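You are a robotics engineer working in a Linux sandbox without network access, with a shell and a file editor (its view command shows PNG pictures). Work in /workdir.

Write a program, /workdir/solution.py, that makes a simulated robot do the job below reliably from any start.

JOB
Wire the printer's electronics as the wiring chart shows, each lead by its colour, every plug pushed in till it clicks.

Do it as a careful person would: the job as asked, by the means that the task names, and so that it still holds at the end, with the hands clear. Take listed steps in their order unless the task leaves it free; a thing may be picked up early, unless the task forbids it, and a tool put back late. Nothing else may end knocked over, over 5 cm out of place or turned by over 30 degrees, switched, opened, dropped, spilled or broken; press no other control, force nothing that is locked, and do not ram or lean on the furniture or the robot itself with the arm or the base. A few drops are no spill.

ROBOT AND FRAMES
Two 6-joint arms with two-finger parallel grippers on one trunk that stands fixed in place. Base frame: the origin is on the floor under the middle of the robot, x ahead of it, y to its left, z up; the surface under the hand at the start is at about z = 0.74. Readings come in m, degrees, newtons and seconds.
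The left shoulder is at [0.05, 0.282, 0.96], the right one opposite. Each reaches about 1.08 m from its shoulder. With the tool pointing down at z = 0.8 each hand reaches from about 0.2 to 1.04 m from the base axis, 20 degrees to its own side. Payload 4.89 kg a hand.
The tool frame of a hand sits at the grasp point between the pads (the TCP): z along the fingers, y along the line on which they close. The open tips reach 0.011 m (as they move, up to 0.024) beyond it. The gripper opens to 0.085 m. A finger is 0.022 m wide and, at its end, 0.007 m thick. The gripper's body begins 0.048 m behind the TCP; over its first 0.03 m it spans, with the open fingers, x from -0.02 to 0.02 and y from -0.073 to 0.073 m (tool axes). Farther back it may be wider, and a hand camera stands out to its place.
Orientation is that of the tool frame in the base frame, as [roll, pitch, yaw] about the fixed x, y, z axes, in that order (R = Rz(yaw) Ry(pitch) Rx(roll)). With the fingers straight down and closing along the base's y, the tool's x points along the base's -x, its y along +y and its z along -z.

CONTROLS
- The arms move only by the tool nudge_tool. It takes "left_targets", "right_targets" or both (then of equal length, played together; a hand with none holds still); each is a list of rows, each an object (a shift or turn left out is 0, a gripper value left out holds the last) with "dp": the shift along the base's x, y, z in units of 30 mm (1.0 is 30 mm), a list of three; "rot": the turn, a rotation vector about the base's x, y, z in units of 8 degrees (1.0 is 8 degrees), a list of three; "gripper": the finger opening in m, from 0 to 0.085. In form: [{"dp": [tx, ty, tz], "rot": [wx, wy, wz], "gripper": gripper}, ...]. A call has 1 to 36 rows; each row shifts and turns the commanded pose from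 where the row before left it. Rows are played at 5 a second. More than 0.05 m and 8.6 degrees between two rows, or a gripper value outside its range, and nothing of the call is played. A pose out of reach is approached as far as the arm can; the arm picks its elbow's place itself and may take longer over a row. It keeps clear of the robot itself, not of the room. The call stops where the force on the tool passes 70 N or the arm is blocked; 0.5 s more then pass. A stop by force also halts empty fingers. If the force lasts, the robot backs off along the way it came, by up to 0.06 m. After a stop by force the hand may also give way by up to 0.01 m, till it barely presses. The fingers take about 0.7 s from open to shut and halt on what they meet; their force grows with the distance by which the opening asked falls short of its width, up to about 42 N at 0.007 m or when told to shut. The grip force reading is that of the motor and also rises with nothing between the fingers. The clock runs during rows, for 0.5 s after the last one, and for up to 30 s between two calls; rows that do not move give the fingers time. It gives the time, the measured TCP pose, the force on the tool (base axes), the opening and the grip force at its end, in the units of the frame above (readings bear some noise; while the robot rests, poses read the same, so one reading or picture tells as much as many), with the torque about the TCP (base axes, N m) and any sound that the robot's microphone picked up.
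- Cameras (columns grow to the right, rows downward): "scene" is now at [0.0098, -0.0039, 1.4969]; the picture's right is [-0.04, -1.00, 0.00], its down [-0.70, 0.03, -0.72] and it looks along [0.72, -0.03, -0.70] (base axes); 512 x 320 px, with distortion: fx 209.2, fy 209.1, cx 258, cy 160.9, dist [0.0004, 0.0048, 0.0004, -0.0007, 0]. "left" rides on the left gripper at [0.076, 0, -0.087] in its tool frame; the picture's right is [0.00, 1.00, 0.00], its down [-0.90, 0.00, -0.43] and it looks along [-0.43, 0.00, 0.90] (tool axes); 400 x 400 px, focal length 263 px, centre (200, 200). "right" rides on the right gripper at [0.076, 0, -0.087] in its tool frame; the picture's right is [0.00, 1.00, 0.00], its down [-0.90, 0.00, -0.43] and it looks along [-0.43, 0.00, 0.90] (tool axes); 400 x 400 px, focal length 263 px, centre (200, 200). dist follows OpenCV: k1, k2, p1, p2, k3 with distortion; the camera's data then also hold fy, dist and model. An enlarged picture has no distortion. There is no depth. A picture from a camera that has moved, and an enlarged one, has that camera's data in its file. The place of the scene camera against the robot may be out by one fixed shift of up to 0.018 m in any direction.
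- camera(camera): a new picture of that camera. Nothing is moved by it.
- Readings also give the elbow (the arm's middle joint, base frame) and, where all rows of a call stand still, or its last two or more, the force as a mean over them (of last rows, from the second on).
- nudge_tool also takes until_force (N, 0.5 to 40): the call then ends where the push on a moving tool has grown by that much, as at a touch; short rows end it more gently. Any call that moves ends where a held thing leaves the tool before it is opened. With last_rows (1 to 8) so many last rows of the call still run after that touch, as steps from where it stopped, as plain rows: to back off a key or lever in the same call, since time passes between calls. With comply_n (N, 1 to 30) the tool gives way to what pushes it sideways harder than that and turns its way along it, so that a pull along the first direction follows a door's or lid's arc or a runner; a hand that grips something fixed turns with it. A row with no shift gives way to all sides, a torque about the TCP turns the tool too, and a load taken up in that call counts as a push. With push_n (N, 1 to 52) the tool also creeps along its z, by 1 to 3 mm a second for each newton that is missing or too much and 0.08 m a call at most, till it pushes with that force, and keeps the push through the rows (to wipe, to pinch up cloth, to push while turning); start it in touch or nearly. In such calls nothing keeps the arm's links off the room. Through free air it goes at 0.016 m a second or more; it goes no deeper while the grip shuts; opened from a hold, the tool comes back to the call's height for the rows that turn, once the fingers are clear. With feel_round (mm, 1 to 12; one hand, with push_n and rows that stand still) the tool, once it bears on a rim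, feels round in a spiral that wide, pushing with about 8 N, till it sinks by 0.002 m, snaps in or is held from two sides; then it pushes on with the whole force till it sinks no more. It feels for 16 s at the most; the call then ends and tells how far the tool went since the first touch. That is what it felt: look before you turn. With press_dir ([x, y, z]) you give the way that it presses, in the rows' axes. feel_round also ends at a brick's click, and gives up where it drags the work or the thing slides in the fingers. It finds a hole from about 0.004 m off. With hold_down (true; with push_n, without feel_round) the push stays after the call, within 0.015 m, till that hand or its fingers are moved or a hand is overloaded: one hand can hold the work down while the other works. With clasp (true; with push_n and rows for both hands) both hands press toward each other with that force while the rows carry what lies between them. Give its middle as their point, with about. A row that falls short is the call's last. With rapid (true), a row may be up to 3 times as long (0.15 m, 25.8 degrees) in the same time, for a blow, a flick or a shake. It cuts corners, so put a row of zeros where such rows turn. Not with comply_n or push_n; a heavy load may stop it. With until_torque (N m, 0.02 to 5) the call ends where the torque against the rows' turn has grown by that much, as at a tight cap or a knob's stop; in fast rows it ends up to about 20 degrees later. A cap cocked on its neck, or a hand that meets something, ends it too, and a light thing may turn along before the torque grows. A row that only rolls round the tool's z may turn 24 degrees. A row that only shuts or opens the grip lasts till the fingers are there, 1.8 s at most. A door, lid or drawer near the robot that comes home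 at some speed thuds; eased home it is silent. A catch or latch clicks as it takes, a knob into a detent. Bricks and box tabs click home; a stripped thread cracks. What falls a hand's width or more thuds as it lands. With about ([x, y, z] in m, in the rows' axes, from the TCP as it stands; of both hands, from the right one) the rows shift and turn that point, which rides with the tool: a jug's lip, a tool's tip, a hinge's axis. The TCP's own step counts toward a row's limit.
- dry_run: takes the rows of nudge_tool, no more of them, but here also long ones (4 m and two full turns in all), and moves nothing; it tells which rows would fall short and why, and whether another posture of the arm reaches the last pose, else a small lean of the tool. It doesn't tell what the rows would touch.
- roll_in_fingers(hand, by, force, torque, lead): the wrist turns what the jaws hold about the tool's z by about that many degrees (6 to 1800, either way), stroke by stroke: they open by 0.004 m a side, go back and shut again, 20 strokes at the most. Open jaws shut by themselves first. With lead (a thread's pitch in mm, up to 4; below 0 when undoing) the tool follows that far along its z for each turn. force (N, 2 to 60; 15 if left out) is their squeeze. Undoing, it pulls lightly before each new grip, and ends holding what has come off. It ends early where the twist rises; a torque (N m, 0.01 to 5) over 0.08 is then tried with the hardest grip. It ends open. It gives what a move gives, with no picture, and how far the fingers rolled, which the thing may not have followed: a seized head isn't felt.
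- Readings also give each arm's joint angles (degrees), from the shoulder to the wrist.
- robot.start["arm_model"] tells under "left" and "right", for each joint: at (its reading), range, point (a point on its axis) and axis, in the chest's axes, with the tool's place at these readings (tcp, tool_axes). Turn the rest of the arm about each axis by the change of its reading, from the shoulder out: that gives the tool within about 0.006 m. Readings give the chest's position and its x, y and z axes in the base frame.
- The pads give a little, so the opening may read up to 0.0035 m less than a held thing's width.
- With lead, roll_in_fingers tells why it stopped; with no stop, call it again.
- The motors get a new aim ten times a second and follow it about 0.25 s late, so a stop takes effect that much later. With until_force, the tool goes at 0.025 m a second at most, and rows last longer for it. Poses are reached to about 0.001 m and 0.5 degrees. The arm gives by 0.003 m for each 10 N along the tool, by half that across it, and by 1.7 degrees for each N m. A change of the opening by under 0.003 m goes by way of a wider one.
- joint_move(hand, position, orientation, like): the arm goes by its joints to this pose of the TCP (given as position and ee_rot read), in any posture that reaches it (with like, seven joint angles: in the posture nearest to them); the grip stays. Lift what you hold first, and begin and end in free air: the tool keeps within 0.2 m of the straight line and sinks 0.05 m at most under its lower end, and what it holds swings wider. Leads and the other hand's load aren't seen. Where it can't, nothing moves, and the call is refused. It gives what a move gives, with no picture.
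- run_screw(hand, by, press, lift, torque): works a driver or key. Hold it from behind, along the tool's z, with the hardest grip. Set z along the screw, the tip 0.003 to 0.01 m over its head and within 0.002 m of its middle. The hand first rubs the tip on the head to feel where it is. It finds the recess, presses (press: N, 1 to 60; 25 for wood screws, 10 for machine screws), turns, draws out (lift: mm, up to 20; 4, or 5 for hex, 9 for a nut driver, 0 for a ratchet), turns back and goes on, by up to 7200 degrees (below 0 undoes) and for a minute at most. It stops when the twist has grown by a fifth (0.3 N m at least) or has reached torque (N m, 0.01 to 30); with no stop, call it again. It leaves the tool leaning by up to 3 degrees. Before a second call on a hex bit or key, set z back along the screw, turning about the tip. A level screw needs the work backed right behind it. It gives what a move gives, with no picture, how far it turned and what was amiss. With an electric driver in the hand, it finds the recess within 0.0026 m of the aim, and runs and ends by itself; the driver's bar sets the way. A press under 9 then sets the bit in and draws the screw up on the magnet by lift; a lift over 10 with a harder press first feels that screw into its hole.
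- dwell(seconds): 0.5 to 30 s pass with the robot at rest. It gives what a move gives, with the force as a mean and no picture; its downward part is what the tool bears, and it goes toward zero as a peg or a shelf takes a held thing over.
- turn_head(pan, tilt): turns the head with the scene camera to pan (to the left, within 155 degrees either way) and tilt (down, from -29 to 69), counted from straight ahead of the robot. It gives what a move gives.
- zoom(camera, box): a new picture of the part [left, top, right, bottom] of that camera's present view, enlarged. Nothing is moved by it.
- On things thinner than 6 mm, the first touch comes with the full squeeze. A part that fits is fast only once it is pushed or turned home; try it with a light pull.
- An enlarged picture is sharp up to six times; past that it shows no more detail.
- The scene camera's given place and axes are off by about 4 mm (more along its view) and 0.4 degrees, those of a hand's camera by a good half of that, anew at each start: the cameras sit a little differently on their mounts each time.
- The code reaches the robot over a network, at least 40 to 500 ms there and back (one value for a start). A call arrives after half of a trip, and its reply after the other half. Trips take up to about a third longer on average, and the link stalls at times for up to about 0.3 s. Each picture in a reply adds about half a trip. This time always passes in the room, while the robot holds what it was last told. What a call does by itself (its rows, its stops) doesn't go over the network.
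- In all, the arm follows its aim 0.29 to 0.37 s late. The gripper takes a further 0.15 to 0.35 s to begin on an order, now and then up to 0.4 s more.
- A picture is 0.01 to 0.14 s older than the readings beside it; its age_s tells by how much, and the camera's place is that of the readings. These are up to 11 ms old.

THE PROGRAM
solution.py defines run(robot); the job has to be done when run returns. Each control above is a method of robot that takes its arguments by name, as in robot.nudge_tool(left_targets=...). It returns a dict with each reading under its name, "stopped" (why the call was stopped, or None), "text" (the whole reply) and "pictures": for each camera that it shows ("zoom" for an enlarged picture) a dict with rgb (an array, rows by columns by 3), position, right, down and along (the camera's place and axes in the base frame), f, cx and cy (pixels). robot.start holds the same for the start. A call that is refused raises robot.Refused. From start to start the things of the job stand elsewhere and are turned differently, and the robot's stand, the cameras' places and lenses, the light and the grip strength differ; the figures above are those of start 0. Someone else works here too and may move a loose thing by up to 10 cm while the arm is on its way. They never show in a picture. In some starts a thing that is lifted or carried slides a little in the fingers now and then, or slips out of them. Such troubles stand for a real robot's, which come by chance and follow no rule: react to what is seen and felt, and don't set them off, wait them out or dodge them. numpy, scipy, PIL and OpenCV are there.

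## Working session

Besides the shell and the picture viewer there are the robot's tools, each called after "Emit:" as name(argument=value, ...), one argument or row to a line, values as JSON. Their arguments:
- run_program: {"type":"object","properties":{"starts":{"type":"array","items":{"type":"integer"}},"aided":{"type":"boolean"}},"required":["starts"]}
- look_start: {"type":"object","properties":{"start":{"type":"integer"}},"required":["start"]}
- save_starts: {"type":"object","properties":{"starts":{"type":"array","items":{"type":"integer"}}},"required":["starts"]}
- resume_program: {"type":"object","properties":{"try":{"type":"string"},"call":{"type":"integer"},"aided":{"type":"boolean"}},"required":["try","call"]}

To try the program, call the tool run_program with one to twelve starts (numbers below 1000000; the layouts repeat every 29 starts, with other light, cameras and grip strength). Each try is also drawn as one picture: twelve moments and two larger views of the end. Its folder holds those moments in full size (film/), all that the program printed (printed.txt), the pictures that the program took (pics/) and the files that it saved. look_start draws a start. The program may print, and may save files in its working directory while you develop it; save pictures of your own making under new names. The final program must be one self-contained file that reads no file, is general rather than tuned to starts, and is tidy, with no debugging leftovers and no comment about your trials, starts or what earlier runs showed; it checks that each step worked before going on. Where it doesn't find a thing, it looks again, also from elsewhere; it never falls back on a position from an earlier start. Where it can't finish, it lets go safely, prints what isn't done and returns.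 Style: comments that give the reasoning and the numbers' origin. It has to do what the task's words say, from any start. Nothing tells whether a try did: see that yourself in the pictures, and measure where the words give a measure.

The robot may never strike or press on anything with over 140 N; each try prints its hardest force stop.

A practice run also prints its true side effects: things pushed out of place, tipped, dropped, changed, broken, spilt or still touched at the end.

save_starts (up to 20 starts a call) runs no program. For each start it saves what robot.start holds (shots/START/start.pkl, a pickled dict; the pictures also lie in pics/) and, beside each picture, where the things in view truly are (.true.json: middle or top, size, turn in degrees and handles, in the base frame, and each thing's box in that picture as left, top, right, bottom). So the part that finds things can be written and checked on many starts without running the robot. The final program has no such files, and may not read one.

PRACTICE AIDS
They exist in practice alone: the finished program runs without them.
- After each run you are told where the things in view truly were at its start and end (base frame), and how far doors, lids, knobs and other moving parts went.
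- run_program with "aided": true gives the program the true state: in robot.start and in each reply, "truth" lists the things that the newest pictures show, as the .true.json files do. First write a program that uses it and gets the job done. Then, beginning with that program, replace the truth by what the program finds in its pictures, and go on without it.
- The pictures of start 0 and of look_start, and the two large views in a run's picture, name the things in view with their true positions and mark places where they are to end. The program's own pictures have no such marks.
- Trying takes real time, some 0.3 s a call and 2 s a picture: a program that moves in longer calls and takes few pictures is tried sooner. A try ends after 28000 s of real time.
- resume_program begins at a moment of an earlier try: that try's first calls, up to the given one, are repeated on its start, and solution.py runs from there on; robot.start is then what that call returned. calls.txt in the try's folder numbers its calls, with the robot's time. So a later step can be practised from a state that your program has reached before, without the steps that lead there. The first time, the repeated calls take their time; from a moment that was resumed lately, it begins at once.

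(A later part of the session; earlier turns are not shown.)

```bash
cd /workdir/dev; cat p3_leads.py
```

```text
# ---------------------------------------------------------------- the leads in pictures

# Each colour's chroma (see tint) less that of the table, as measured in both kinds of camera.
CHROMA = {"red": (1.2, -0.25), "green": (-0.67, -0.73), "blue": (-0.30, 0.45), "yellow": (0.34, -1.26)}
# A plug's frame: origin in the middle of its 24 x 16 x 12 mm body, x towards the tip.  The
# black plug is round and 12 mm thick.  All were measured in enlarged pictures.
TIP_LENGTH = {"red": 0.008, "green": 0.008, "blue": 0.008, "yellow": 0.011, "black": 0.0095}
PLUG_WIDTH = {"red": 0.016, "green": 0.016, "blue": 0.016, "yellow": 0.016, "black": 0.012}
BODY_END, RELIEF_END, PLUG_RADIUS, CABLE_RADIUS = 0.012, 0.022, 0.006, 0.002


def plug_parts(colour):
    """The corners of the plug's coloured parts: body, strain relief and the cable's first 8 mm."""
    ring = np.array([frame(0, 0, turn)[:, 1] for turn in range(0, 360, 30)])

    def rod(*sections):
        return np.concatenate([ring * radius + [x, 0, 0] for x, radius in sections])

    if colour == "black":
        body = rod((BODY_END, 0.0055), (0.0115, PLUG_RADIUS), (-0.0105, PLUG_RADIUS), (-0.0125, 0.004))
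    else:
        body = np.concatenate([box_corners([-0.0115, -0.008, -0.005], [BODY_END, 0.008, 0.005]),
                               box_corners([-0.0105, -0.008, -PLUG_RADIUS], [0.011, 0.008, PLUG_RADIUS])])
    return [body, rod((-0.011, 0.0035), (-RELIEF_END, 0.0027)),
            rod((-RELIEF_END, CABLE_RADIUS), (-RELIEF_END - 0.008, CABLE_RADIUS))]


def ramp(values, low, high):
    return np.clip((values - low) / (high - low), 0, 1)


def sort_colours(tints, table, chroma, cell, close):
    """How much each cell is of each lead's colour, from 0 to 1.  table marks cells that may be table."""
    offset, brightness = tints[..., :2] - chroma, tints[..., 2]
    maps = {}
    for colour, (a, b) in CHROMA.items():
        along, across = (offset @ np.array(v, np.float32) / (a * a + b * b) for v in ((a, b), (b, -a)))
        # Seen from close by, a plug's top can be so glossy that only 0.4 of its colour is left.
        maps[colour] = ramp(along - abs(across), *((0.17, 0.37) if close else (0.25, 0.6)))
    # Black is darker than the table round it and about 0.2 warmer; a shadow keeps the table's hue.
    plain = table & (np.linalg.norm(offset, axis=-1) < 0.12)
    level = np.percentile(brightness[plain], 70) if plain.any() else brightness.max()
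    weight = (plain & (abs(brightness - level) < 0.45)).astype(np.float32)
    window = (int(0.06 / cell),) * 2
    around = level + cv2.blur(weight * (brightness - level), window) / (cv2.blur(weight, window) + 0.01)
    darkness, warmth = around - brightness, offset @ np.array([0.8, -0.6], np.float32)
    coloured = cv2.dilate(ramp(np.linalg.norm(offset, axis=-1), 0.35, 0.45), np.ones((3, 3)))
    # From afar a thin cable's hue is blurred away, but so are the deep shadows along the leads.
    deep = ramp(darkness, 1.4, 1.8) if close else ramp(darkness, 0.5, 0.8)
    maps["black"] = np.maximum(ramp(darkness, 0.25, 0.5) * ramp(warmth, 0.04, 0.12), deep) * (1 - coloured)
    return maps


def sits_right(view, colour, plug):
    """Whether a held plug's lower rear edge shows within 0.8 mm of its place in the hand's picture.

    A plug that tips in the fingers moves this edge by about 0.2 mm a degree."""
    cell, half = 0.0002, PLUG_WIDTH[colour] / 2
    edge = plug.at([-0.0113, 0, -0.0042 if colour == "black" else -0.005])
    upward = np.cross(edge - view.pose.place, plug.axes[:, 1])
    upward /= np.linalg.norm(upward)
    # The edge shows on both sides of the strain relief; a cable behind it seldom does.
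    strength = 1
    for across in (plug.axes[:, 1], -plug.axes[:, 1]):
        strip = view.flatten(edge + across * (half - 0.0022) - 25 * cell * upward, across * cell, upward * cell, (7, 51))
        strength = strength * np.linalg.norm(ndimage.gaussian_filter1d(tint(strip).mean(1), 1.2, 0, order=1), axis=1)
    log("  edge", colour, round((np.argmax(strength) - 25) * 0.2, 1), round(float(strength[22:29].max() / strength.max()), 2))  #DBG
    return strength[22:29].max() > 0.5 * strength.max()


class Ground:
    """Views from one place, laid on the xy plane of a pose in cells and sorted by the leads' colours."""

    def __init__(self, views, plane, low, high, cell, edge=None, chroma=None):
        """edge is a pose whose x = 0 ends the table; chroma is the table's, if it is known."""
        self.plane, self.low, self.cell = plane, np.array(low, float), cell
        self.eye = plane.local(views[0].pose.place)
        shape = tuple(((high - self.low) / cell).astype(int))
        self.grid = np.moveaxis(np.indices(shape), 0, -1)
        self.seen = np.zeros(shape, bool)
        self.maps = {colour: np.zeros(shape, np.float32) for colour in COLOURS}
        table = np.ones(shape, bool) if edge is None else edge.local(self.places(self.grid))[..., 0] < 0
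        layout = self.places([0, 0]), plane.axes[:, 1] * cell, plane.axes[:, 0] * cell, shape[::-1]
        for view in views:
            pixels_per_cell = cell * view.f / np.linalg.norm(view.pose.place - self.places(np.array(shape) / 2))
            tints = tint(view.flatten(*layout, cv2.GaussianBlur(view.rgb, (0, 0), max(0.5, 0.4 * pixels_per_cell))))
            free = np.zeros(view.rgb.shape[:2], np.float32)
            free[:view.free_rows] = 1
            shown = view.flatten(*layout, free) > 0.99
            if not (shown & table).any():
                continue
            self.chroma = np.median(tints[shown & table], 0)[:2] if chroma is None else chroma
            close = cell / pixels_per_cell < 0.0006
            for colour, values in sort_colours(tints, shown & table, self.chroma, cell, close).items():
                self.maps[colour][shown] = values[shown]
            self.seen |= shown
        self.table = table & self.seen
        self.things = np.minimum(sum(self.maps.values()), 1) * self.table
        self.leads = {colour: self.patches(values) for colour, values in self.maps.items()}

    def places(self, cells):
        flat = self.low + np.asarray(cells) * self.cell
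        return self.plane.at(np.concatenate([flat, 0 * flat[..., :1]], -1))

    def cells(self, points):
        """Where points appear on the plane, as seen from the camera."""
        rays = self.plane.local(points) - self.eye
        return (self.eye[:2] - rays[..., :2] * self.eye[2] / rays[..., 2:] - self.low) / self.cell

    def sample(self, values, cells):
        return ndimage.map_coordinates(values, np.moveaxis(cells, -1, 0), order=1)

    def outside(self, parts, pose, cells):
        """How far (m) cells lie outside the outline of convex parts at this pose; below 0 inside."""
        distances = []
        for part in parts:
            corners = self.cells(pose.at(part))
            hull = corners[cv2.convexHull(corners.astype(np.float32), returnPoints=False)[:, 0]]
            normals = (np.roll(hull, -1, 0) - hull) @ [[0, -1], [1, 0]]
            normals /= np.linalg.norm(normals, axis=1, keepdims=True) + 1e-9
            distances.append((cells @ normals.T - (hull * normals).sum(1)).max(-1))
        return np.min(distances, 0) * self.cell

    def offsets(self, radius):
        """A square of cell offsets that reaches this far."""
        reach = int(radius / self.cell)
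        return np.moveaxis(np.indices((2 * reach + 1,) * 2), 0, -1) - reach

    def likeness(self, colour, pose, radius=0.0):
        """How well the colour fills a plug's outline and ends at it, up to 1.

        It is given for the outline shifted by each of offsets(radius).  Other colours count half,
        as they may hide the plug."""
        middle, margin = self.cells(pose.place).astype(int), int(radius / self.cell)
        cells = middle + self.offsets(0.036 + (margin + 0.01) * self.cell)
        distance = self.outside(plug_parts(colour), pose, middle + self.offsets(0.036 + 0.01 * self.cell))
        own, things = self.sample(self.maps[colour], cells), self.sample(self.things, cells)
        filling, spill = (cv2.matchTemplate(np.float32(values), np.float32(part / part.sum()), cv2.TM_CCORR)
                          for values, part in ((own + 0.5 * np.maximum(things - own, 0), distance < -0.0007),
                                               (own, (distance > 0.001) & (distance < 0.0035))))
        return filling - spill

    def shows_plug(self, colour, pose):
        """Whether the rear of a plug shows at this pose; a dark socket alone fills half of that line."""
        line = pose.at(np.linspace([-RELIEF_END, 0, 0], [-0.006, 0, 0], 10))
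        return self.sample(self.maps[colour], self.cells(line)).mean() > 0.75

    def plugs(self, colour, count):
        """The poses of up to count plugs of this colour that lie on the table, the clearest first."""
        # A 10 mm square fits inside a plug's body, even in part under a cable, but inside no cable.
        filled = cv2.blur(self.maps[colour], (int(0.010 / self.cell),) * 2)
        filled *= ndimage.binary_dilation(self.table, iterations=int(0.008 / self.cell))
        solid = cv2.GaussianBlur(filled, (0, 0), 0.004 / self.cell)
        found = []
        for _ in range(count + 2):
            peak = np.array(np.unravel_index(np.argmax(solid), solid.shape))
            if solid[tuple(peak)] < 0.45:
                break
            pose = self.fit_plug(colour, self.places(peak))
            score = self.likeness(colour, pose).item()
            solid[np.linalg.norm(self.grid - peak, axis=-1) * self.cell < 0.006] = 0
            if score > 0.55:
                solid[self.outside(plug_parts(colour), pose, self.grid) < 0.004] = 0
                if all(np.linalg.norm(pose.place - other.place) > 0.01 for _, other in found):
                    found.append((score, pose))
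            self.scores = getattr(self, "scores", []) + [(colour, round(float(score), 2), round(float(filled[tuple(peak)]), 2), int(angles(pose.axes)[2].round()))]  #DBG
        return [Pose([*pose.place[:2], self.plane.place[2] - CABLE_RADIUS + PLUG_RADIUS], frame(pose.yaw))
                for _, pose in sorted(found, key=lambda item: -item[0])[:count]]

    def fit_plug(self, colour, spot):
        """The lying plug that best explains the coloured patch at this spot of the plane."""
        ray = self.plane.at(self.eye) - spot
        middle = spot + ray * (PLUG_RADIUS - CABLE_RADIUS) / ray[2]
        best = (-np.inf, None)
        # A flat plug may also stand on its narrow side, 2 mm higher; that is rare and has to fit better.
        for roll, rise, doubt in ((0, 0, 0), (90, 0.002, 0.06))[:1 if colour == "black" else 2]:
            for yaw in range(0, 360, 10):
                pose = Pose(middle + rise * UP, frame(yaw, 0, roll))
                scores = self.likeness(colour, pose, 0.011) - doubt
                if scores.max() > best[0]:
                    shift = self.offsets(0.011)[np.unravel_index(np.argmax(scores), scores.shape)]
                    best = scores.max(), pose.shifted(self.places(shift) - self.places([0, 0]))
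        misfit = self.matcher(colour, best[1], 0.004)

        def lying(v):
            return Pose(best[1].place + [v[0] / 1000, v[1] / 1000, 0], frame(v[2]) @ best[1].axes)

        return lying(least_squares(lambda v: np.concatenate([misfit(lying(v)), v * [0.1, 0.1, 0.03]]),
                                   np.zeros(3), x_scale=[1, 1, 4], ftol=1e-3, max_nfev=20).x)

    def matcher(self, colour, rough, reach):
        """A function for the misfit of a plug's outline in the cells within reach of that at a rough pose.

        It leaves out what other colours may hide, and where more of the lead adjoins."""
        parts, cells = plug_parts(colour), self.cells(rough.place).astype(int) + self.offsets(0.04)
        distance, own = self.outside(parts, rough, cells), self.sample(self.maps[colour], cells)
        adjoining = ndimage.binary_dilation((distance > reach - 0.001) & (own > 0.5), iterations=int(0.004 / self.cell))
        weight = np.clip(1 + own - self.sample(self.things, cells), 0, 1) * self.sample(np.float32(self.seen), cells)
        used = (abs(distance) < reach) & ~adjoining

        def misfit(pose):
            inside = np.clip(0.5 - self.outside(parts, pose, cells[used]) / (2 * self.cell), 0, 1)
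            return weight[used] * (inside - own[used])

        return misfit

    def clutter(self, pose, low, high, parts):
        """The area (mm2) that other things than these parts cover in a rectangle on the table."""
        x, y = np.meshgrid(*(np.arange(a, b, 0.001) for a, b in zip(low, high)))
        points = pose.at(np.stack([x, y, 0 * x], -1).reshape(-1, 3))
        cells = (self.plane.local(points)[:, :2] - self.low) / self.cell
        return self.sample(self.things, cells)[self.outside(parts, pose, cells) > 0.002].sum()

    def covered(self, colour, pose):
        """The area (mm2) of other colours on a plug's body."""
        cells = self.cells(pose.place).astype(int) + self.offsets(0.03)
        cells = cells[self.outside(plug_parts(colour)[:1], pose, cells) < -0.001]
        other = self.sample(self.things, cells) - self.sample(self.maps[colour], cells)
        return self.area(np.maximum(other, 0))

    def area(self, cells):
        """The area (mm2) of a mask or map."""
        return cells.sum() * (self.cell * 1000) ** 2

    def patches(self, values):
        """The cells on the table in which a colour shows, without specks."""
        labels, _ = ndimage.label((values > 0.2) & self.table)
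        large = np.bincount(labels.ravel(), values.ravel()) * self.cell ** 2 > 30e-6
        return large[labels] & (labels > 0)

    def crossings(self, lower, upper):
        """How often one lead's cells are cut in two by another's, which then lies on top."""
        near = np.ones((int(0.008 / self.cell),) * 2, np.uint8)
        bridged = lower | (cv2.dilate(upper.astype(np.uint8), near) & cv2.dilate(lower.astype(np.uint8), near))
        return ndimage.label(lower)[1] - len(np.unique(ndimage.label(bridged)[0][lower]))

    def follow(self, colour, start, yaw, length):
        """Points 8 mm apart along a cable from start on, by a beam search that bridges crossings."""
        stride = 0.008 / self.cell
        own = cv2.GaussianBlur(self.maps[colour], (0, 0), 0.001 / self.cell)
        worth = np.maximum(own, 0.35 * self.things) * self.table - 0.4
        turns = np.radians(np.arange(-35, 36, 5))
        paths, headings, scores = self.cells(start)[None, None], np.radians([yaw - self.plane.yaw]), np.zeros(1)
        best = (0.0, paths[0])
        for _ in range(int(length / 0.008)):
            headings = (headings[:, None] + turns).ravel()
            scores = (scores[:, None] - 0.5 * turns ** 2).ravel()
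            paths = np.repeat(paths, len(turns), 0)
            steps = stride * np.stack([np.cos(headings), np.sin(headings)], -1)
            scores += np.mean([self.sample(worth, paths[:, -1] + part * steps) for part in (0.33, 0.67, 1)], 0)
            paths = np.concatenate([paths, (paths[:, -1] + steps)[:, None]], 1)
            order = np.argsort(-scores)
            _, distinct = np.unique(np.round(paths[order, -1]), axis=0, return_index=True)
            kept = order[np.sort(distinct)[:60]]
            paths, headings, scores = paths[kept], headings[kept], scores[kept]
            if scores[0] > best[0]:
                best = scores[0], paths[0]
        return self.places(best[1])

    def cable_at(self, colour, spot):
        """The pose of the cable where it passes within 8 mm of a spot, along it as the spot is; or None."""
        for radius in (0.012, 0.010):
            cells = self.cells(spot.place).astype(int) + self.offsets(radius)
            points = self.places(cells[self.sample(self.maps[colour], cells) > 0.5])
            points = points[np.linalg.norm(points - spot.place, axis=1) < radius]
            if len(points) * self.cell ** 2 < 40e-6:
                return None
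            spread, axes = np.linalg.eigh(np.cov(points[:, :2].T))
            along = axes[:, 1] * np.sign(axes[:, 1] @ spot.axes[:2, 0])
            spot = Pose(points.mean(0), frame(heading(along)))
        # A strip 4 mm wide has a standard deviation of 1.2 mm across it.
        return spot if spread[0] < 0.002 ** 2 else None


def locate_plug(grounds, colour, roughs):
    """A plug's whole pose from two close views, each with its rough pose as if it lay flat.

    A bent or twisted cable may hold a plug tilted any way."""
    rays = [rough.place - ground.plane.at(ground.eye) for ground, rough in zip(grounds, roughs)]
    # Each view gives a ray through the plug's middle, and a plane that holds its axis.
    along = np.linalg.lstsq(np.transpose([rays[0], -rays[1]]), roughs[1].place - roughs[0].place, rcond=None)[0]
    middle = np.mean([rough.place + part * ray for rough, part, ray in zip(roughs, along, rays)], 0)
    axis = np.cross(*(np.cross(ray, rough.axes[:, 0]) for ray, rough in zip(rays, roughs)))
    axis *= np.sign(axis @ (roughs[0].axes[:, 0] + roughs[1].axes[:, 0])) / np.linalg.norm(axis)
    pointing = frame(heading(axis), np.degrees(np.arcsin(axis[2])))
    starts = [roughs[1]] + [Pose(middle, pointing @ frame(0, 0, roll))
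                            for roll in ((0,) if colour == "black" else (0, 45, 90, -45))]
    solid = np.concatenate([*plug_parts(colour)[:2], box_corners([0, -0.005, -0.002], [BODY_END + TIP_LENGTH[colour], 0.005, 0.002])])

    def refine(pose, reach):
        matchers = [ground.matcher(colour, pose, reach) for ground in grounds]

        def varied(v):
            return pose * Pose(v[:3] / 1000, frame(*v[3:]))

        def misfit(v):
            gap = (varied(v).at(solid)[:, 2].min() - TABLE) / 0.001
            # As a rule the plug touches the table, but it may lie on a cable or hang from its own.
            contact = CONTACT * (np.tanh(gap) if gap > 0 else gap)
            return np.concatenate([*(matcher(varied(v)) for matcher in matchers), [contact], 0.02 * v])

        return varied(least_squares(misfit, np.zeros(6), x_scale=[1, 1, 1, 4, 4, 8], ftol=1e-3, max_nfev=20).x)

    fits = [refine(refine(start, 0.007), 0.004) for start in starts]
    scores = [np.mean([ground.likeness(colour, fit).item() for ground in grounds]) for fit in fits]
    log("  fits", [(f, round(float(s), 3)) for f, s in zip(fits, scores)])  #DBG
    best = fits[np.argmax(scores)]
    # A plug fits either way up, and the round one at any roll.
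    yaw, pitch, roll = angles(best.axes)
    return Pose(best.place, frame(yaw, pitch, 0 if colour == "black" else wrap(2 * roll) / 2))
CONTACT = 2.0  #DBG
```

```bash
cd /workdir/dev; cat p4_plan.py
```

```text
# ---------------------------------------------------------------- planning

CABLE_LENGTH = 0.36     # Between the strain reliefs.
CARRY_HEIGHT = 0.064    # Of a carried plug's axis: its underside clears the sockets, 0.056 high.
HANG_HEIGHT = 0.43      # The same for a lead to hang free, its other plug 0.035 over the table.
PLUG_PLAY, CABLE_PLAY = 0.008, 0.009    # By how much the fingers open wider than what they take.
TILTS = (20, 10, 30, 0)                 # Fingers that lean forward reach farther and see the plug better.
CABLE_PIECE = [box_corners([-0.02, -0.003, -0.002], [0.02, 0.003, 0.002])]


def hand_points(opening):
    """Points on the outside of a hand and its wrist, as measured in pictures of it."""
    half = opening / 2
    # Height above the fingertips, half the extent along x, half the extent along y.
    sections = [(0.0, 0.011, half + 0.007), (0.009, 0.011, half + 0.014), (0.022, 0.011, half + 0.014),
                (0.036, 0.013, half + 0.014), (0.041, 0.014, half + 0.024), (0.046, 0.014, half + 0.032),
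                (0.054, 0.015, half + 0.037), (0.062, 0.016, half + 0.041), (0.075, 0.017, half + 0.049),
                (0.092, 0.018, half + 0.058), (0.11, 0.054, 0.045), (0.2, 0.06, 0.06), (0.32, 0.07, 0.07)]
    points = [[x * i, y * j, z] for z, x, y in sections for i in (-1, 0, 1) for j in (-1, -0.6, 0, 0.6, 1)]
    camera = box_corners([-0.1, -0.02, 0.108], [-0.062, 0.02, 0.141])
    return np.concatenate([points, camera]) - FINGERTIP * UP


def over_table(pose, opening, gap):
    """How much higher a hand has to be to keep this gap to the table."""
    return TABLE + gap - pose.at(hand_points(opening))[:, 2].min()


def grasp_pose(thing, tilt, radius=PLUG_RADIUS):
    """The hand pose that takes a thing of this radius, the fingers' lowest corner 0.8 mm over its underside.

    The pads sit 2 mm back, so that they stay behind the front of a plug's body."""
    tips = [-0.002, 0, 0.0008 - radius + 0.011 * abs(np.sin(np.radians(tilt)))]
    return thing * Pose(tips, frame(0, tilt)) * Pose(FINGERTIP * UP)


def levelled(plug):
    """The pose in which a plug would lie flat there."""
    return Pose([*plug.place[:2], TABLE + PLUG_RADIUS], frame(plug.yaw))


def look_pose(grasp, tilt):
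    """Above the grasp, high enough for the camera to see all the plug behind the fingers."""
    return grasp.shifted(UP * max(0.055, 0.09 - 0.00175 * tilt))


def raised(plug, height=CARRY_HEIGHT):
    return Pose([*plug.place[:2], TABLE + height], plug.axes)


def arc(hand, plug, goal):
    """A plug's route to a goal over a hump, which lifts its cable so that it sweeps nothing along."""
    way = [raised(plug), *way_between(hand, raised(plug), raised(goal), 0.02)]
    hump = min(0.11, 0.4 * np.linalg.norm((goal.place - plug.place)[:2]))
    return [way[0], way[len(way) // 2].shifted(hump * UP), way[-1]]


def hoist(plug, spot, goal):
    """A plug's route up till its lead hangs free, and its route on to the goal.

    The other plug lands at the spot, and the cable is laid out from there.  That way the lead
    is dragged over no other.  Pointing ahead, the hand reaches farthest at that height."""
    top = raised(Pose(plug.at([-0.05, 0, 0]), frame(0, 20)), HANG_HEIGHT)
    # The cable hangs from 0.035 behind the held plug's middle.
    over = raised(Pose(spot, frame(heading(goal.place - spot))), HANG_HEIGHT) * Pose([0.035, 0, 0])
    return [raised(plug, 0.1), top], [over, over * Pose([0, 0, -0.03]), over * Pose([0.06, 0, -0.07]), raised(goal)]


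def trail(chain, goals):
    """Where a cable's far end comes to lie when its near end is led to each of the goals.

    The cable is taken as a chain of stiff links, each of which follows the one before it."""
    lengths = np.linalg.norm(np.diff(chain, axis=0), axis=1)
    points = np.repeat(chain[:, None], len(goals), 1)
    for part in np.linspace(0, 1, 25)[1:]:
        points[0] = chain[0] + part * (goals - chain[0])
        for i, length in enumerate(lengths):
            link = points[i + 1] - points[i]
            points[i + 1] = points[i] + link * length / np.linalg.norm(link, axis=1, keepdims=True)
    return points[-1]


@dataclass
class Step:
    """Something to do with a lead: a hand takes it at thing and leads that through the route.

    "insert" takes a plug to the socket, "clear" lays a whole lead out of the way, "shift" lays a
    plug down elsewhere, and "tow" pinches the cable and draws it along, so that the plug follows."""
    kind: str
    cost: float
    colour: str
    thing: Pose
    hand: str
    tilt: float
    route: list                 # On which the lead may catch on others.
    free_route: list = ()       # After that, with the lead hanging free.
    socket: str = None


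def cheapest(steps):
    return min((step for step in steps if step and np.isfinite(step.cost)), key=lambda step: step.cost, default=None)


class Planner:
    """Knows the board and what is plugged in, and chooses the next step from a view of the table."""

    def __init__(self, bot, board, chart):
        self.bot, self.board, self.chart = bot, board, chart
        self.table = board.shifted(-MOUTH_HEIGHT * UP)
        self.plugged = set()
        self.history = []   # The steps tried so far, each with what went wrong or None.

    def open_sockets(self, colour):
        return [name for name in self.chart[colour] if name not in self.plugged]

    def failures(self, colour, place=None, hand=None):
        """How many steps with this lead went wrong; only those at this place or with this hand, if given."""
        return sum(step.colour == colour and hand in (None, step.hand)
                   and (place is None or np.linalg.norm(step.thing.place - place) < 0.012)
                   for step, mishap in self.history if mishap)

    def mishaps(self, colour, kind):
        return sum(step.colour == colour and mishap == kind for step, mishap in self.history)

    # What the hands can do.

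    def hits(self, pose, opening):
        """Whether a hand at this pose comes within 3 mm of the board or of what is on or behind it."""
        boxes = [([0.005, -0.35, -1], [0.12, 0.35, 0.021]),     # The plywood.
                 ([0.02, -0.35, -1], [0.12, 0.35, 0.095]),      # The motors and circuit boards.
                 ([0.10, -0.70, -1], [0.40, 0.70, 0.28])]       # The chart.
        boxes += [([0, y - 0.013, 0.02], [0.03, y + 0.013, 0.057]) for y in SOCKET_Y.values()]
        boxes += [([-0.045, SOCKET_Y[name] - 0.008, 0.036], [0, SOCKET_Y[name] + 0.008, 0.05])
                  for name in self.plugged]
        low, high = np.array(boxes).transpose(1, 0, 2)
        points = (self.table.inverse() * pose).at(hand_points(opening))[:, None]
        return np.any(np.all((points > low - 0.003) & (points < high + 0.003), -1))

    def can_take(self, hand, thing, tilt, radius, opening):
        grasp = grasp_pose(thing, tilt, radius)
        return (self.bot.reaches(hand, grasp) and self.bot.reaches(hand, look_pose(grasp, tilt))
                and not self.hits(grasp, opening))

    def grasps(self, colour, plug):
        """The hands and tilts with which a plug can be taken."""
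        return [(hand, tilt) for hand in HANDS for tilt in TILTS
                if self.can_take(hand, plug, tilt, PLUG_RADIUS, PLUG_WIDTH[colour] + PLUG_PLAY)]

    def effort(self, hand, tilt, route):
        """The cost of carrying a plug through these poses, roughly in metres; infinite where the arm can't."""
        stops = [grasp_pose(pose, tilt) for pose in route]
        if not all(self.bot.reaches(hand, stop) for stop in stops[::-1]):
            return np.inf
        way = [pose for a, b in zip(stops, stops[1:]) for pose in way_between(hand, a, b, 0.05)[::-4][::-1]]
        if not all(self.bot.reaches(hand, pose) for pose in way):
            return np.inf
        stretch, last_joint = np.array([arm_posture(hand, pose)[:2] for pose in way]).T
        return (0.5 * np.linalg.norm(route[-1].place - route[0].place) + abs(np.diff(last_joint)).sum() / 900
                + 4 * max(0, stretch.max() - 0.93) + abs(tilt - TILTS[0]) / 100)

    def approach(self, colour, name):
        """A plug's poses on the way into a socket: where it is checked over the table, nearer, and home."""
        other = [SOCKET_Y[n] - SOCKET_Y[name] for n in self.chart[colour] if n != name and n in self.plugged]
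        mouth, up = socket_pose(self.board, name), CARRY_HEIGHT - MOUTH_HEIGHT
        # With the other end plugged in, staying nearer to it keeps the cable slack.
        return [mouth * Pose([-0.135, 0.3 * sum(other), up]), mouth * Pose([-0.065, 0, 0.7 * up]),
                mouth * Pose([-BODY_END - TIP_LENGTH[colour] - 0.012, 0, 0]), mouth * Pose([-BODY_END, 0, 0])]

    def carry(self, kind, cost, colour, plug, grasps, goal, spot=None, socket=None):
        """The step that takes a plug to a goal with the best of these grasps, or None.

        With a spot for the other plug to land on, the whole lead is lifted."""
        steps = []
        for hand, tilt in grasps:
            routes = (arc(hand, plug, goal), []) if spot is None else hoist(plug, spot, goal)
            end = self.approach(colour, socket)[1:] if socket else [goal]
            effort = self.effort(hand, tilt, routes[0] + routes[1] + end)
            steps.append(Step(kind, cost + effort + 0.6 * self.failures(colour, plug.place, hand),
                              colour, plug, hand, tilt, *routes, socket))
        return cheapest(steps)

    def insertion(self, colour, plug, name):
        """The step that takes a plug to a socket and leaves the rest of the lead to follow, or None."""
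        return self.carry("insert", 0, colour, plug, self.grasps(colour, plug), self.approach(colour, name)[0], socket=name)

    # Where there is room.

    def hindrance(self, ground, colour, plug):
        """The cost of other things on a plug and where the fingers come down beside it."""
        reach = (PLUG_WIDTH[colour] + PLUG_PLAY) / 2 + 0.008
        area = (ground.clutter(plug, [-0.014, -reach], [0.008, reach], plug_parts(colour))
                + ground.covered(colour, plug))
        return 2.5 * ramp(area, 8, 40) + 0.6 * self.failures(colour, plug.place)

    def slack(self, colour, points, length):
        """How much of this length of cable is to spare between its plugged end and these points."""
        for name in set(self.chart[colour]) & self.plugged:
            anchor = socket_pose(self.board, name).at([-BODY_END - RELIEF_END - 0.03, 0, -0.02])
            return length - 0.05 - np.linalg.norm(points - anchor, axis=-1)
        return np.full(np.shape(points)[:-1], 1.0)

    def room(self, ground, colour, moved=None):
        """A function for the cost of leaving a plug at places: 0 in the open, up to 2 among other things.

        moved is the line of the lead's part that will have left its place, if not all of it."""
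        gone = np.full(ground.seen.shape, moved is None, np.uint8)
        if moved is not None:
            cv2.polylines(gone, [ground.cells(moved)[:, ::-1].astype(np.int32)], False, 1, int(0.028 / ground.cell))
        taken = np.any([cells & (gone == 0) if other == colour else cells for other, cells in ground.leads.items()], 0)
        clearance = ndimage.distance_transform_edt(~taken) * ground.cell * ground.table

        def cost(places):
            x, y, _ = np.moveaxis(self.table.local(places), -1, 0)
            free = ground.sample(clearance, (ground.plane.local(places)[..., :2] - ground.low) / ground.cell)
            # Within 0.1 m of the board its plugs hinder the hand; the table ends 0.48 m before it.
            return (2 * ramp(-free, -0.06, -0.01) + 4 * ramp(x, -0.095, -0.04)
                    + 4 * ramp(-x, 0.40, 0.45) + 4 * ramp(abs(y - 0.03), 0.42, 0.5))

        return cost

    def bay(self, ground, colour):
        """How likely each cell is to end up under this lead's loop, which hangs about 0.2 m out."""
        x, y, _ = np.moveaxis(self.table.local(ground.places(ground.grid)), -1, 0)
        low, high = sorted(SOCKET_Y[name] for name in self.chart[colour])
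        return ramp(x, -0.23, -0.17) * ramp(y, low - 0.04, low) * ramp(-y, -high - 0.04, -high)

    # The kinds of step.

    def first_insertions(self, ground, colour, plugs):
        """Ways to plug in one end of a loose lead, with the other laid down ready to be taken."""
        room, options = self.room(ground, colour), []
        for name, second in (self.chart[colour], self.chart[colour][::-1]):
            for turn in range(-75, 76, 15):
                # From the socket, 0.43 m by way of the first stop lays the lead out nearly straight.
                line = Pose(self.approach(colour, name)[0].place, frame(self.board.yaw + turn))
                lying = raised(line * Pose([-0.27, 0, 0], frame(180)), PLUG_RADIUS)
                # Laid towards its own socket, the second plug makes a plain U on its way there.
                crossed = turn * (SOCKET_Y[second] - SOCKET_Y[name]) > 0
                cost = (room(lying.at([[0.03, 0, 0], [-0.02, 0, 0]])).max() + 0.5 * crossed + abs(abs(turn) - 40) / 200
                        + 0.4 * room(lying.at([[-x, 0, 0] for x in np.arange(0.04, 0.2, 0.02)])).mean())
                options.append((cost, name, second, lying))
        steps = []
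        for cost, name, second, lying in sorted(options, key=lambda option: option[0]):
            if steps and cost + 0.3 > cheapest(steps).cost:
                break
            # The plug may come to lie some way off its planned heading.
            onward = [self.insertion(colour, lying * Pose([0, 0, 0], frame(off)), second) for off in (-20, 20)]
            cost += sum(0.2 * step.cost if step else 0.5 for step in onward)
            steps += filter(None, (self.carry("insert", cost + extra, colour, plug, grasps, self.approach(colour, name)[0],
                                              lying.at([0.03, 0, 0]), name) for plug, grasps, extra in plugs))
        return steps

    def clearings(self, ground, colour, plugs):
        """Ways to lay a loose lead out straight in the open, beyond the loops that are to come."""
        room = self.room(ground, colour)
        lines = [self.table * Pose([x, y, PLUG_RADIUS], frame(yaw)) for x in np.arange(-0.41, -0.25, 0.03)
                 for y in np.arange(-0.48, 0.5, 0.04) for yaw in (-120, -105, -90, -75, -60, 60, 75, 90, 105, 120)]
        places = np.array([line.at([[-x, 0, 0] for x in np.linspace(0, 0.4, 11)]) for line in lines])
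        depth = self.table.local(places)[..., 0]
        costs = (room(places) + 2 * ramp(depth, -0.27, -0.2)).max(1) + 2 * (depth.mean(1) + 0.41)
        steps = []
        for i in np.argsort(costs)[:40]:
            if steps and costs[i] + 0.4 > cheapest(steps).cost:
                break
            if self.grasps(colour, lines[i]):
                steps += filter(None, (self.carry("clear", costs[i] + extra, colour, plug, grasps, lines[i], places[i, -1])
                                       for plug, grasps, extra in plugs))
        return steps

    def shift(self, ground, colour, plug, grasps, room):
        """The best step that lays a plug down where a hand can take it on to a socket, or None."""
        places = self.table.at([[x, y, PLUG_RADIUS] for x in np.arange(-0.35, -0.1, 0.02)
                                for y in np.arange(-0.34, 0.39, 0.02)])
        costs = room(places) + 2 * np.linalg.norm((places - plug.place)[:, :2], axis=1)
        costs[self.slack(colour, places, CABLE_LENGTH - 0.02) < 0] = np.inf
        steps = []
        for i in np.argsort(costs)[:60:3]:
            if not np.isfinite(costs[i]) or (steps and costs[i] + 0.2 > cheapest(steps).cost):
                break
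            for yaw in (0, 50, -50, 100, -100):
                goal = Pose(places[i], frame(self.board.yaw + yaw))
                step = self.carry("shift", costs[i], colour, plug, grasps, goal)
                onward = step and cheapest(self.insertion(colour, goal, name) for name in self.open_sockets(colour))
                if onward and self.slack(colour, goal.at([-RELIEF_END - 0.02, 0, 0]), CABLE_LENGTH - 0.02) > 0:
                    step.cost += onward.cost
                    steps.append(step)
        return cheapest(steps)

    def tows(self, ground, colour, plug, cable):
        """Ways to draw a plug into the open by its cable, one for each place where that can be pinched."""
        opening = 2 * CABLE_RADIUS + CABLE_PLAY
        pulls = np.array([frame(yaw)[:, 0] * distance for yaw in range(0, 360, 15)
                          for distance in (0.05, 0.08, 0.11, 0.15, 0.19, 0.24)])
        steps = []
        # The first 30 mm of cable are off the table.
        for i in range(4, len(cable) - 1):
            spots = [Pose(cable[i], frame(heading(cable[i - 1] - cable[i + 1]) + turn)) for turn in (0, 180)]
            if ground.clutter(spots[0], [-0.015, -0.015], [0.015, 0.015], CABLE_PIECE) > 12:
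                continue
            pinches = [(hand, tilt, spot) for tilt in (0, 10, 20) for hand in HANDS for spot in spots
                       if self.can_take(hand, spot, tilt, CABLE_RADIUS, opening)]
            if not pinches:
                continue
            chain = np.concatenate([cable[i:2:-4], plug.at([[-RELIEF_END, 0, 0], [0, 0, 0]])])
            chain[:, 2] = cable[i, 2]
            goals = cable[i] + pulls
            ends = trail(chain, goals)
            room = self.room(ground, colour, np.concatenate([[plug.place], cable[:i + 3]]))
            costs = (room(ends) + 0.3 * room(goals) + 6 * np.linalg.norm(pulls, axis=1) + 0.02 * i
                     + 2 * ramp(-np.linalg.norm(ends - plug.place, axis=1), -0.04, -0.02)
                     + 1.5 * self.failures(colour, cable[i]))
            costs[(self.slack(colour, goals, CABLE_LENGTH - 0.008 * i) < 0)
                  | (self.table.local(goals)[:, 0] > -0.08)] = np.inf
            for k in np.argsort(costs)[:10]:
                able = [Step("tow", costs[k] + tilt / 50 + abs(wrap(spot.yaw)) / 900
                             + 0.3 * arm_posture(hand, grasp_pose(spot, tilt))[0],
                             colour, spot, hand, tilt, [spot.shifted(pulls[k])])
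                        for hand, tilt, spot in pinches
                        if self.can_take(hand, spot.shifted(pulls[k]), tilt, CABLE_RADIUS, opening)]
                if able:
                    steps.append(cheapest(able))
                    break
        return steps

    # Choosing among them.

    def step_for(self, ground, colour, found, clear=False):
        """The best step that plugs a lead in or clears it away; if no plug lies free, a step towards that."""
        plugs = [(plug, self.grasps(colour, plug), self.hindrance(ground, colour, plug)) for plug in found]
        log("  plugs", colour, [(self.table.inverse() * p, len(g), round(float(e), 1)) for p, g, e in plugs])  #DBG
        sockets = self.open_sockets(colour)
        if len(sockets) == 2:
            steps = (self.clearings if clear else self.first_insertions)(ground, colour, plugs)
        else:
            steps = [self.carry("insert", extra, colour, plug, grasps, self.approach(colour, *sockets)[0], socket=sockets[0])
                     for plug, grasps, extra in plugs]
        direct = cheapest(steps)
        if direct and self.hindrance(ground, colour, direct.thing) < 1:
            return direct
        for plug, grasps, extra in plugs:
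            cable = ground.follow(colour, plug.at([-RELIEF_END, 0, 0]), plug.yaw + 180, 0.22)
            room = self.room(ground, colour, np.concatenate([[plug.place], cable[:12]]))
            for step in filter(None, [self.shift(ground, colour, plug, grasps, room), *self.tows(ground, colour, plug, cable)]):
                step.cost = 1.4 + 0.4 * step.cost + (extra if step.kind == "shift" else 0)
                steps.append(step)
        return cheapest(steps)

    def agenda(self, ground):
        """What to do with the leads, best first, as pairs of a colour and whether to clear it away.

        A plugged lead's loop would bury loose leads in its bay, so those go in or away before it.
        A lead that lies under another loose one waits."""
        loose = [colour for colour in COLOURS if len(self.open_sockets(colour)) == 2]
        bays = {colour: self.bay(ground, colour) for colour in loose}
        # 250 mm2 are 6 cm of cable or most of a plug.
        blocks = {(a, b): ramp(ground.area(bays[b] * ground.leads[a]), 40, 250) for a in loose for b in loose if a != b}
        on_top = {(a, b): ground.crossings(ground.leads[b], ground.leads[a])
                  > ground.crossings(ground.leads[a], ground.leads[b]) for a, b in blocks}

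        def trouble(colour, without=None):
            return sum(blocks[a, b] + 1.5 * on_top[a, b] for a, b in blocks if b == colour and a != without)

        costs = {(colour, False): -3 for colour in COLOURS if len(self.open_sockets(colour)) == 1}
        for colour in loose:
            in_the_way = sum(blocks[a, b] for a, b in blocks if a == colour)
            costs[colour, False] = trouble(colour) - 0.01 * in_the_way
            if len(loose) > 1:
                repeats = sum(step.kind == "clear" and step.colour == colour for step, mishap in self.history if not mishap)
                costs[colour, True] = (0.3 + 0.5 * min(trouble(other, colour) for other in loose if other != colour)
                                       + 1.5 * sum(on_top[a, b] for a, b in blocks if b == colour)
                                       + 2 * repeats - 0.05 * in_the_way + 2 * (in_the_way < 0.3))
        log("  agenda", sorted((round(float(v), 2), c, "clear" if k else "in") for (c, k), v in costs.items())[:4], [k for k, v in on_top.items() if v])  #DBG
        # After every fourth mishap with a lead, the others have their turn.
        return sorted(costs, key=lambda item: costs[item] + 5 * (self.failures(item[0]) // 4))

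    def next_step(self, ground):
        for colour, clear in self.agenda(ground):
            step = self.step_for(ground, colour, ground.plugs(colour, len(self.open_sockets(colour))), clear)
            if step:
                return step
        return None
```

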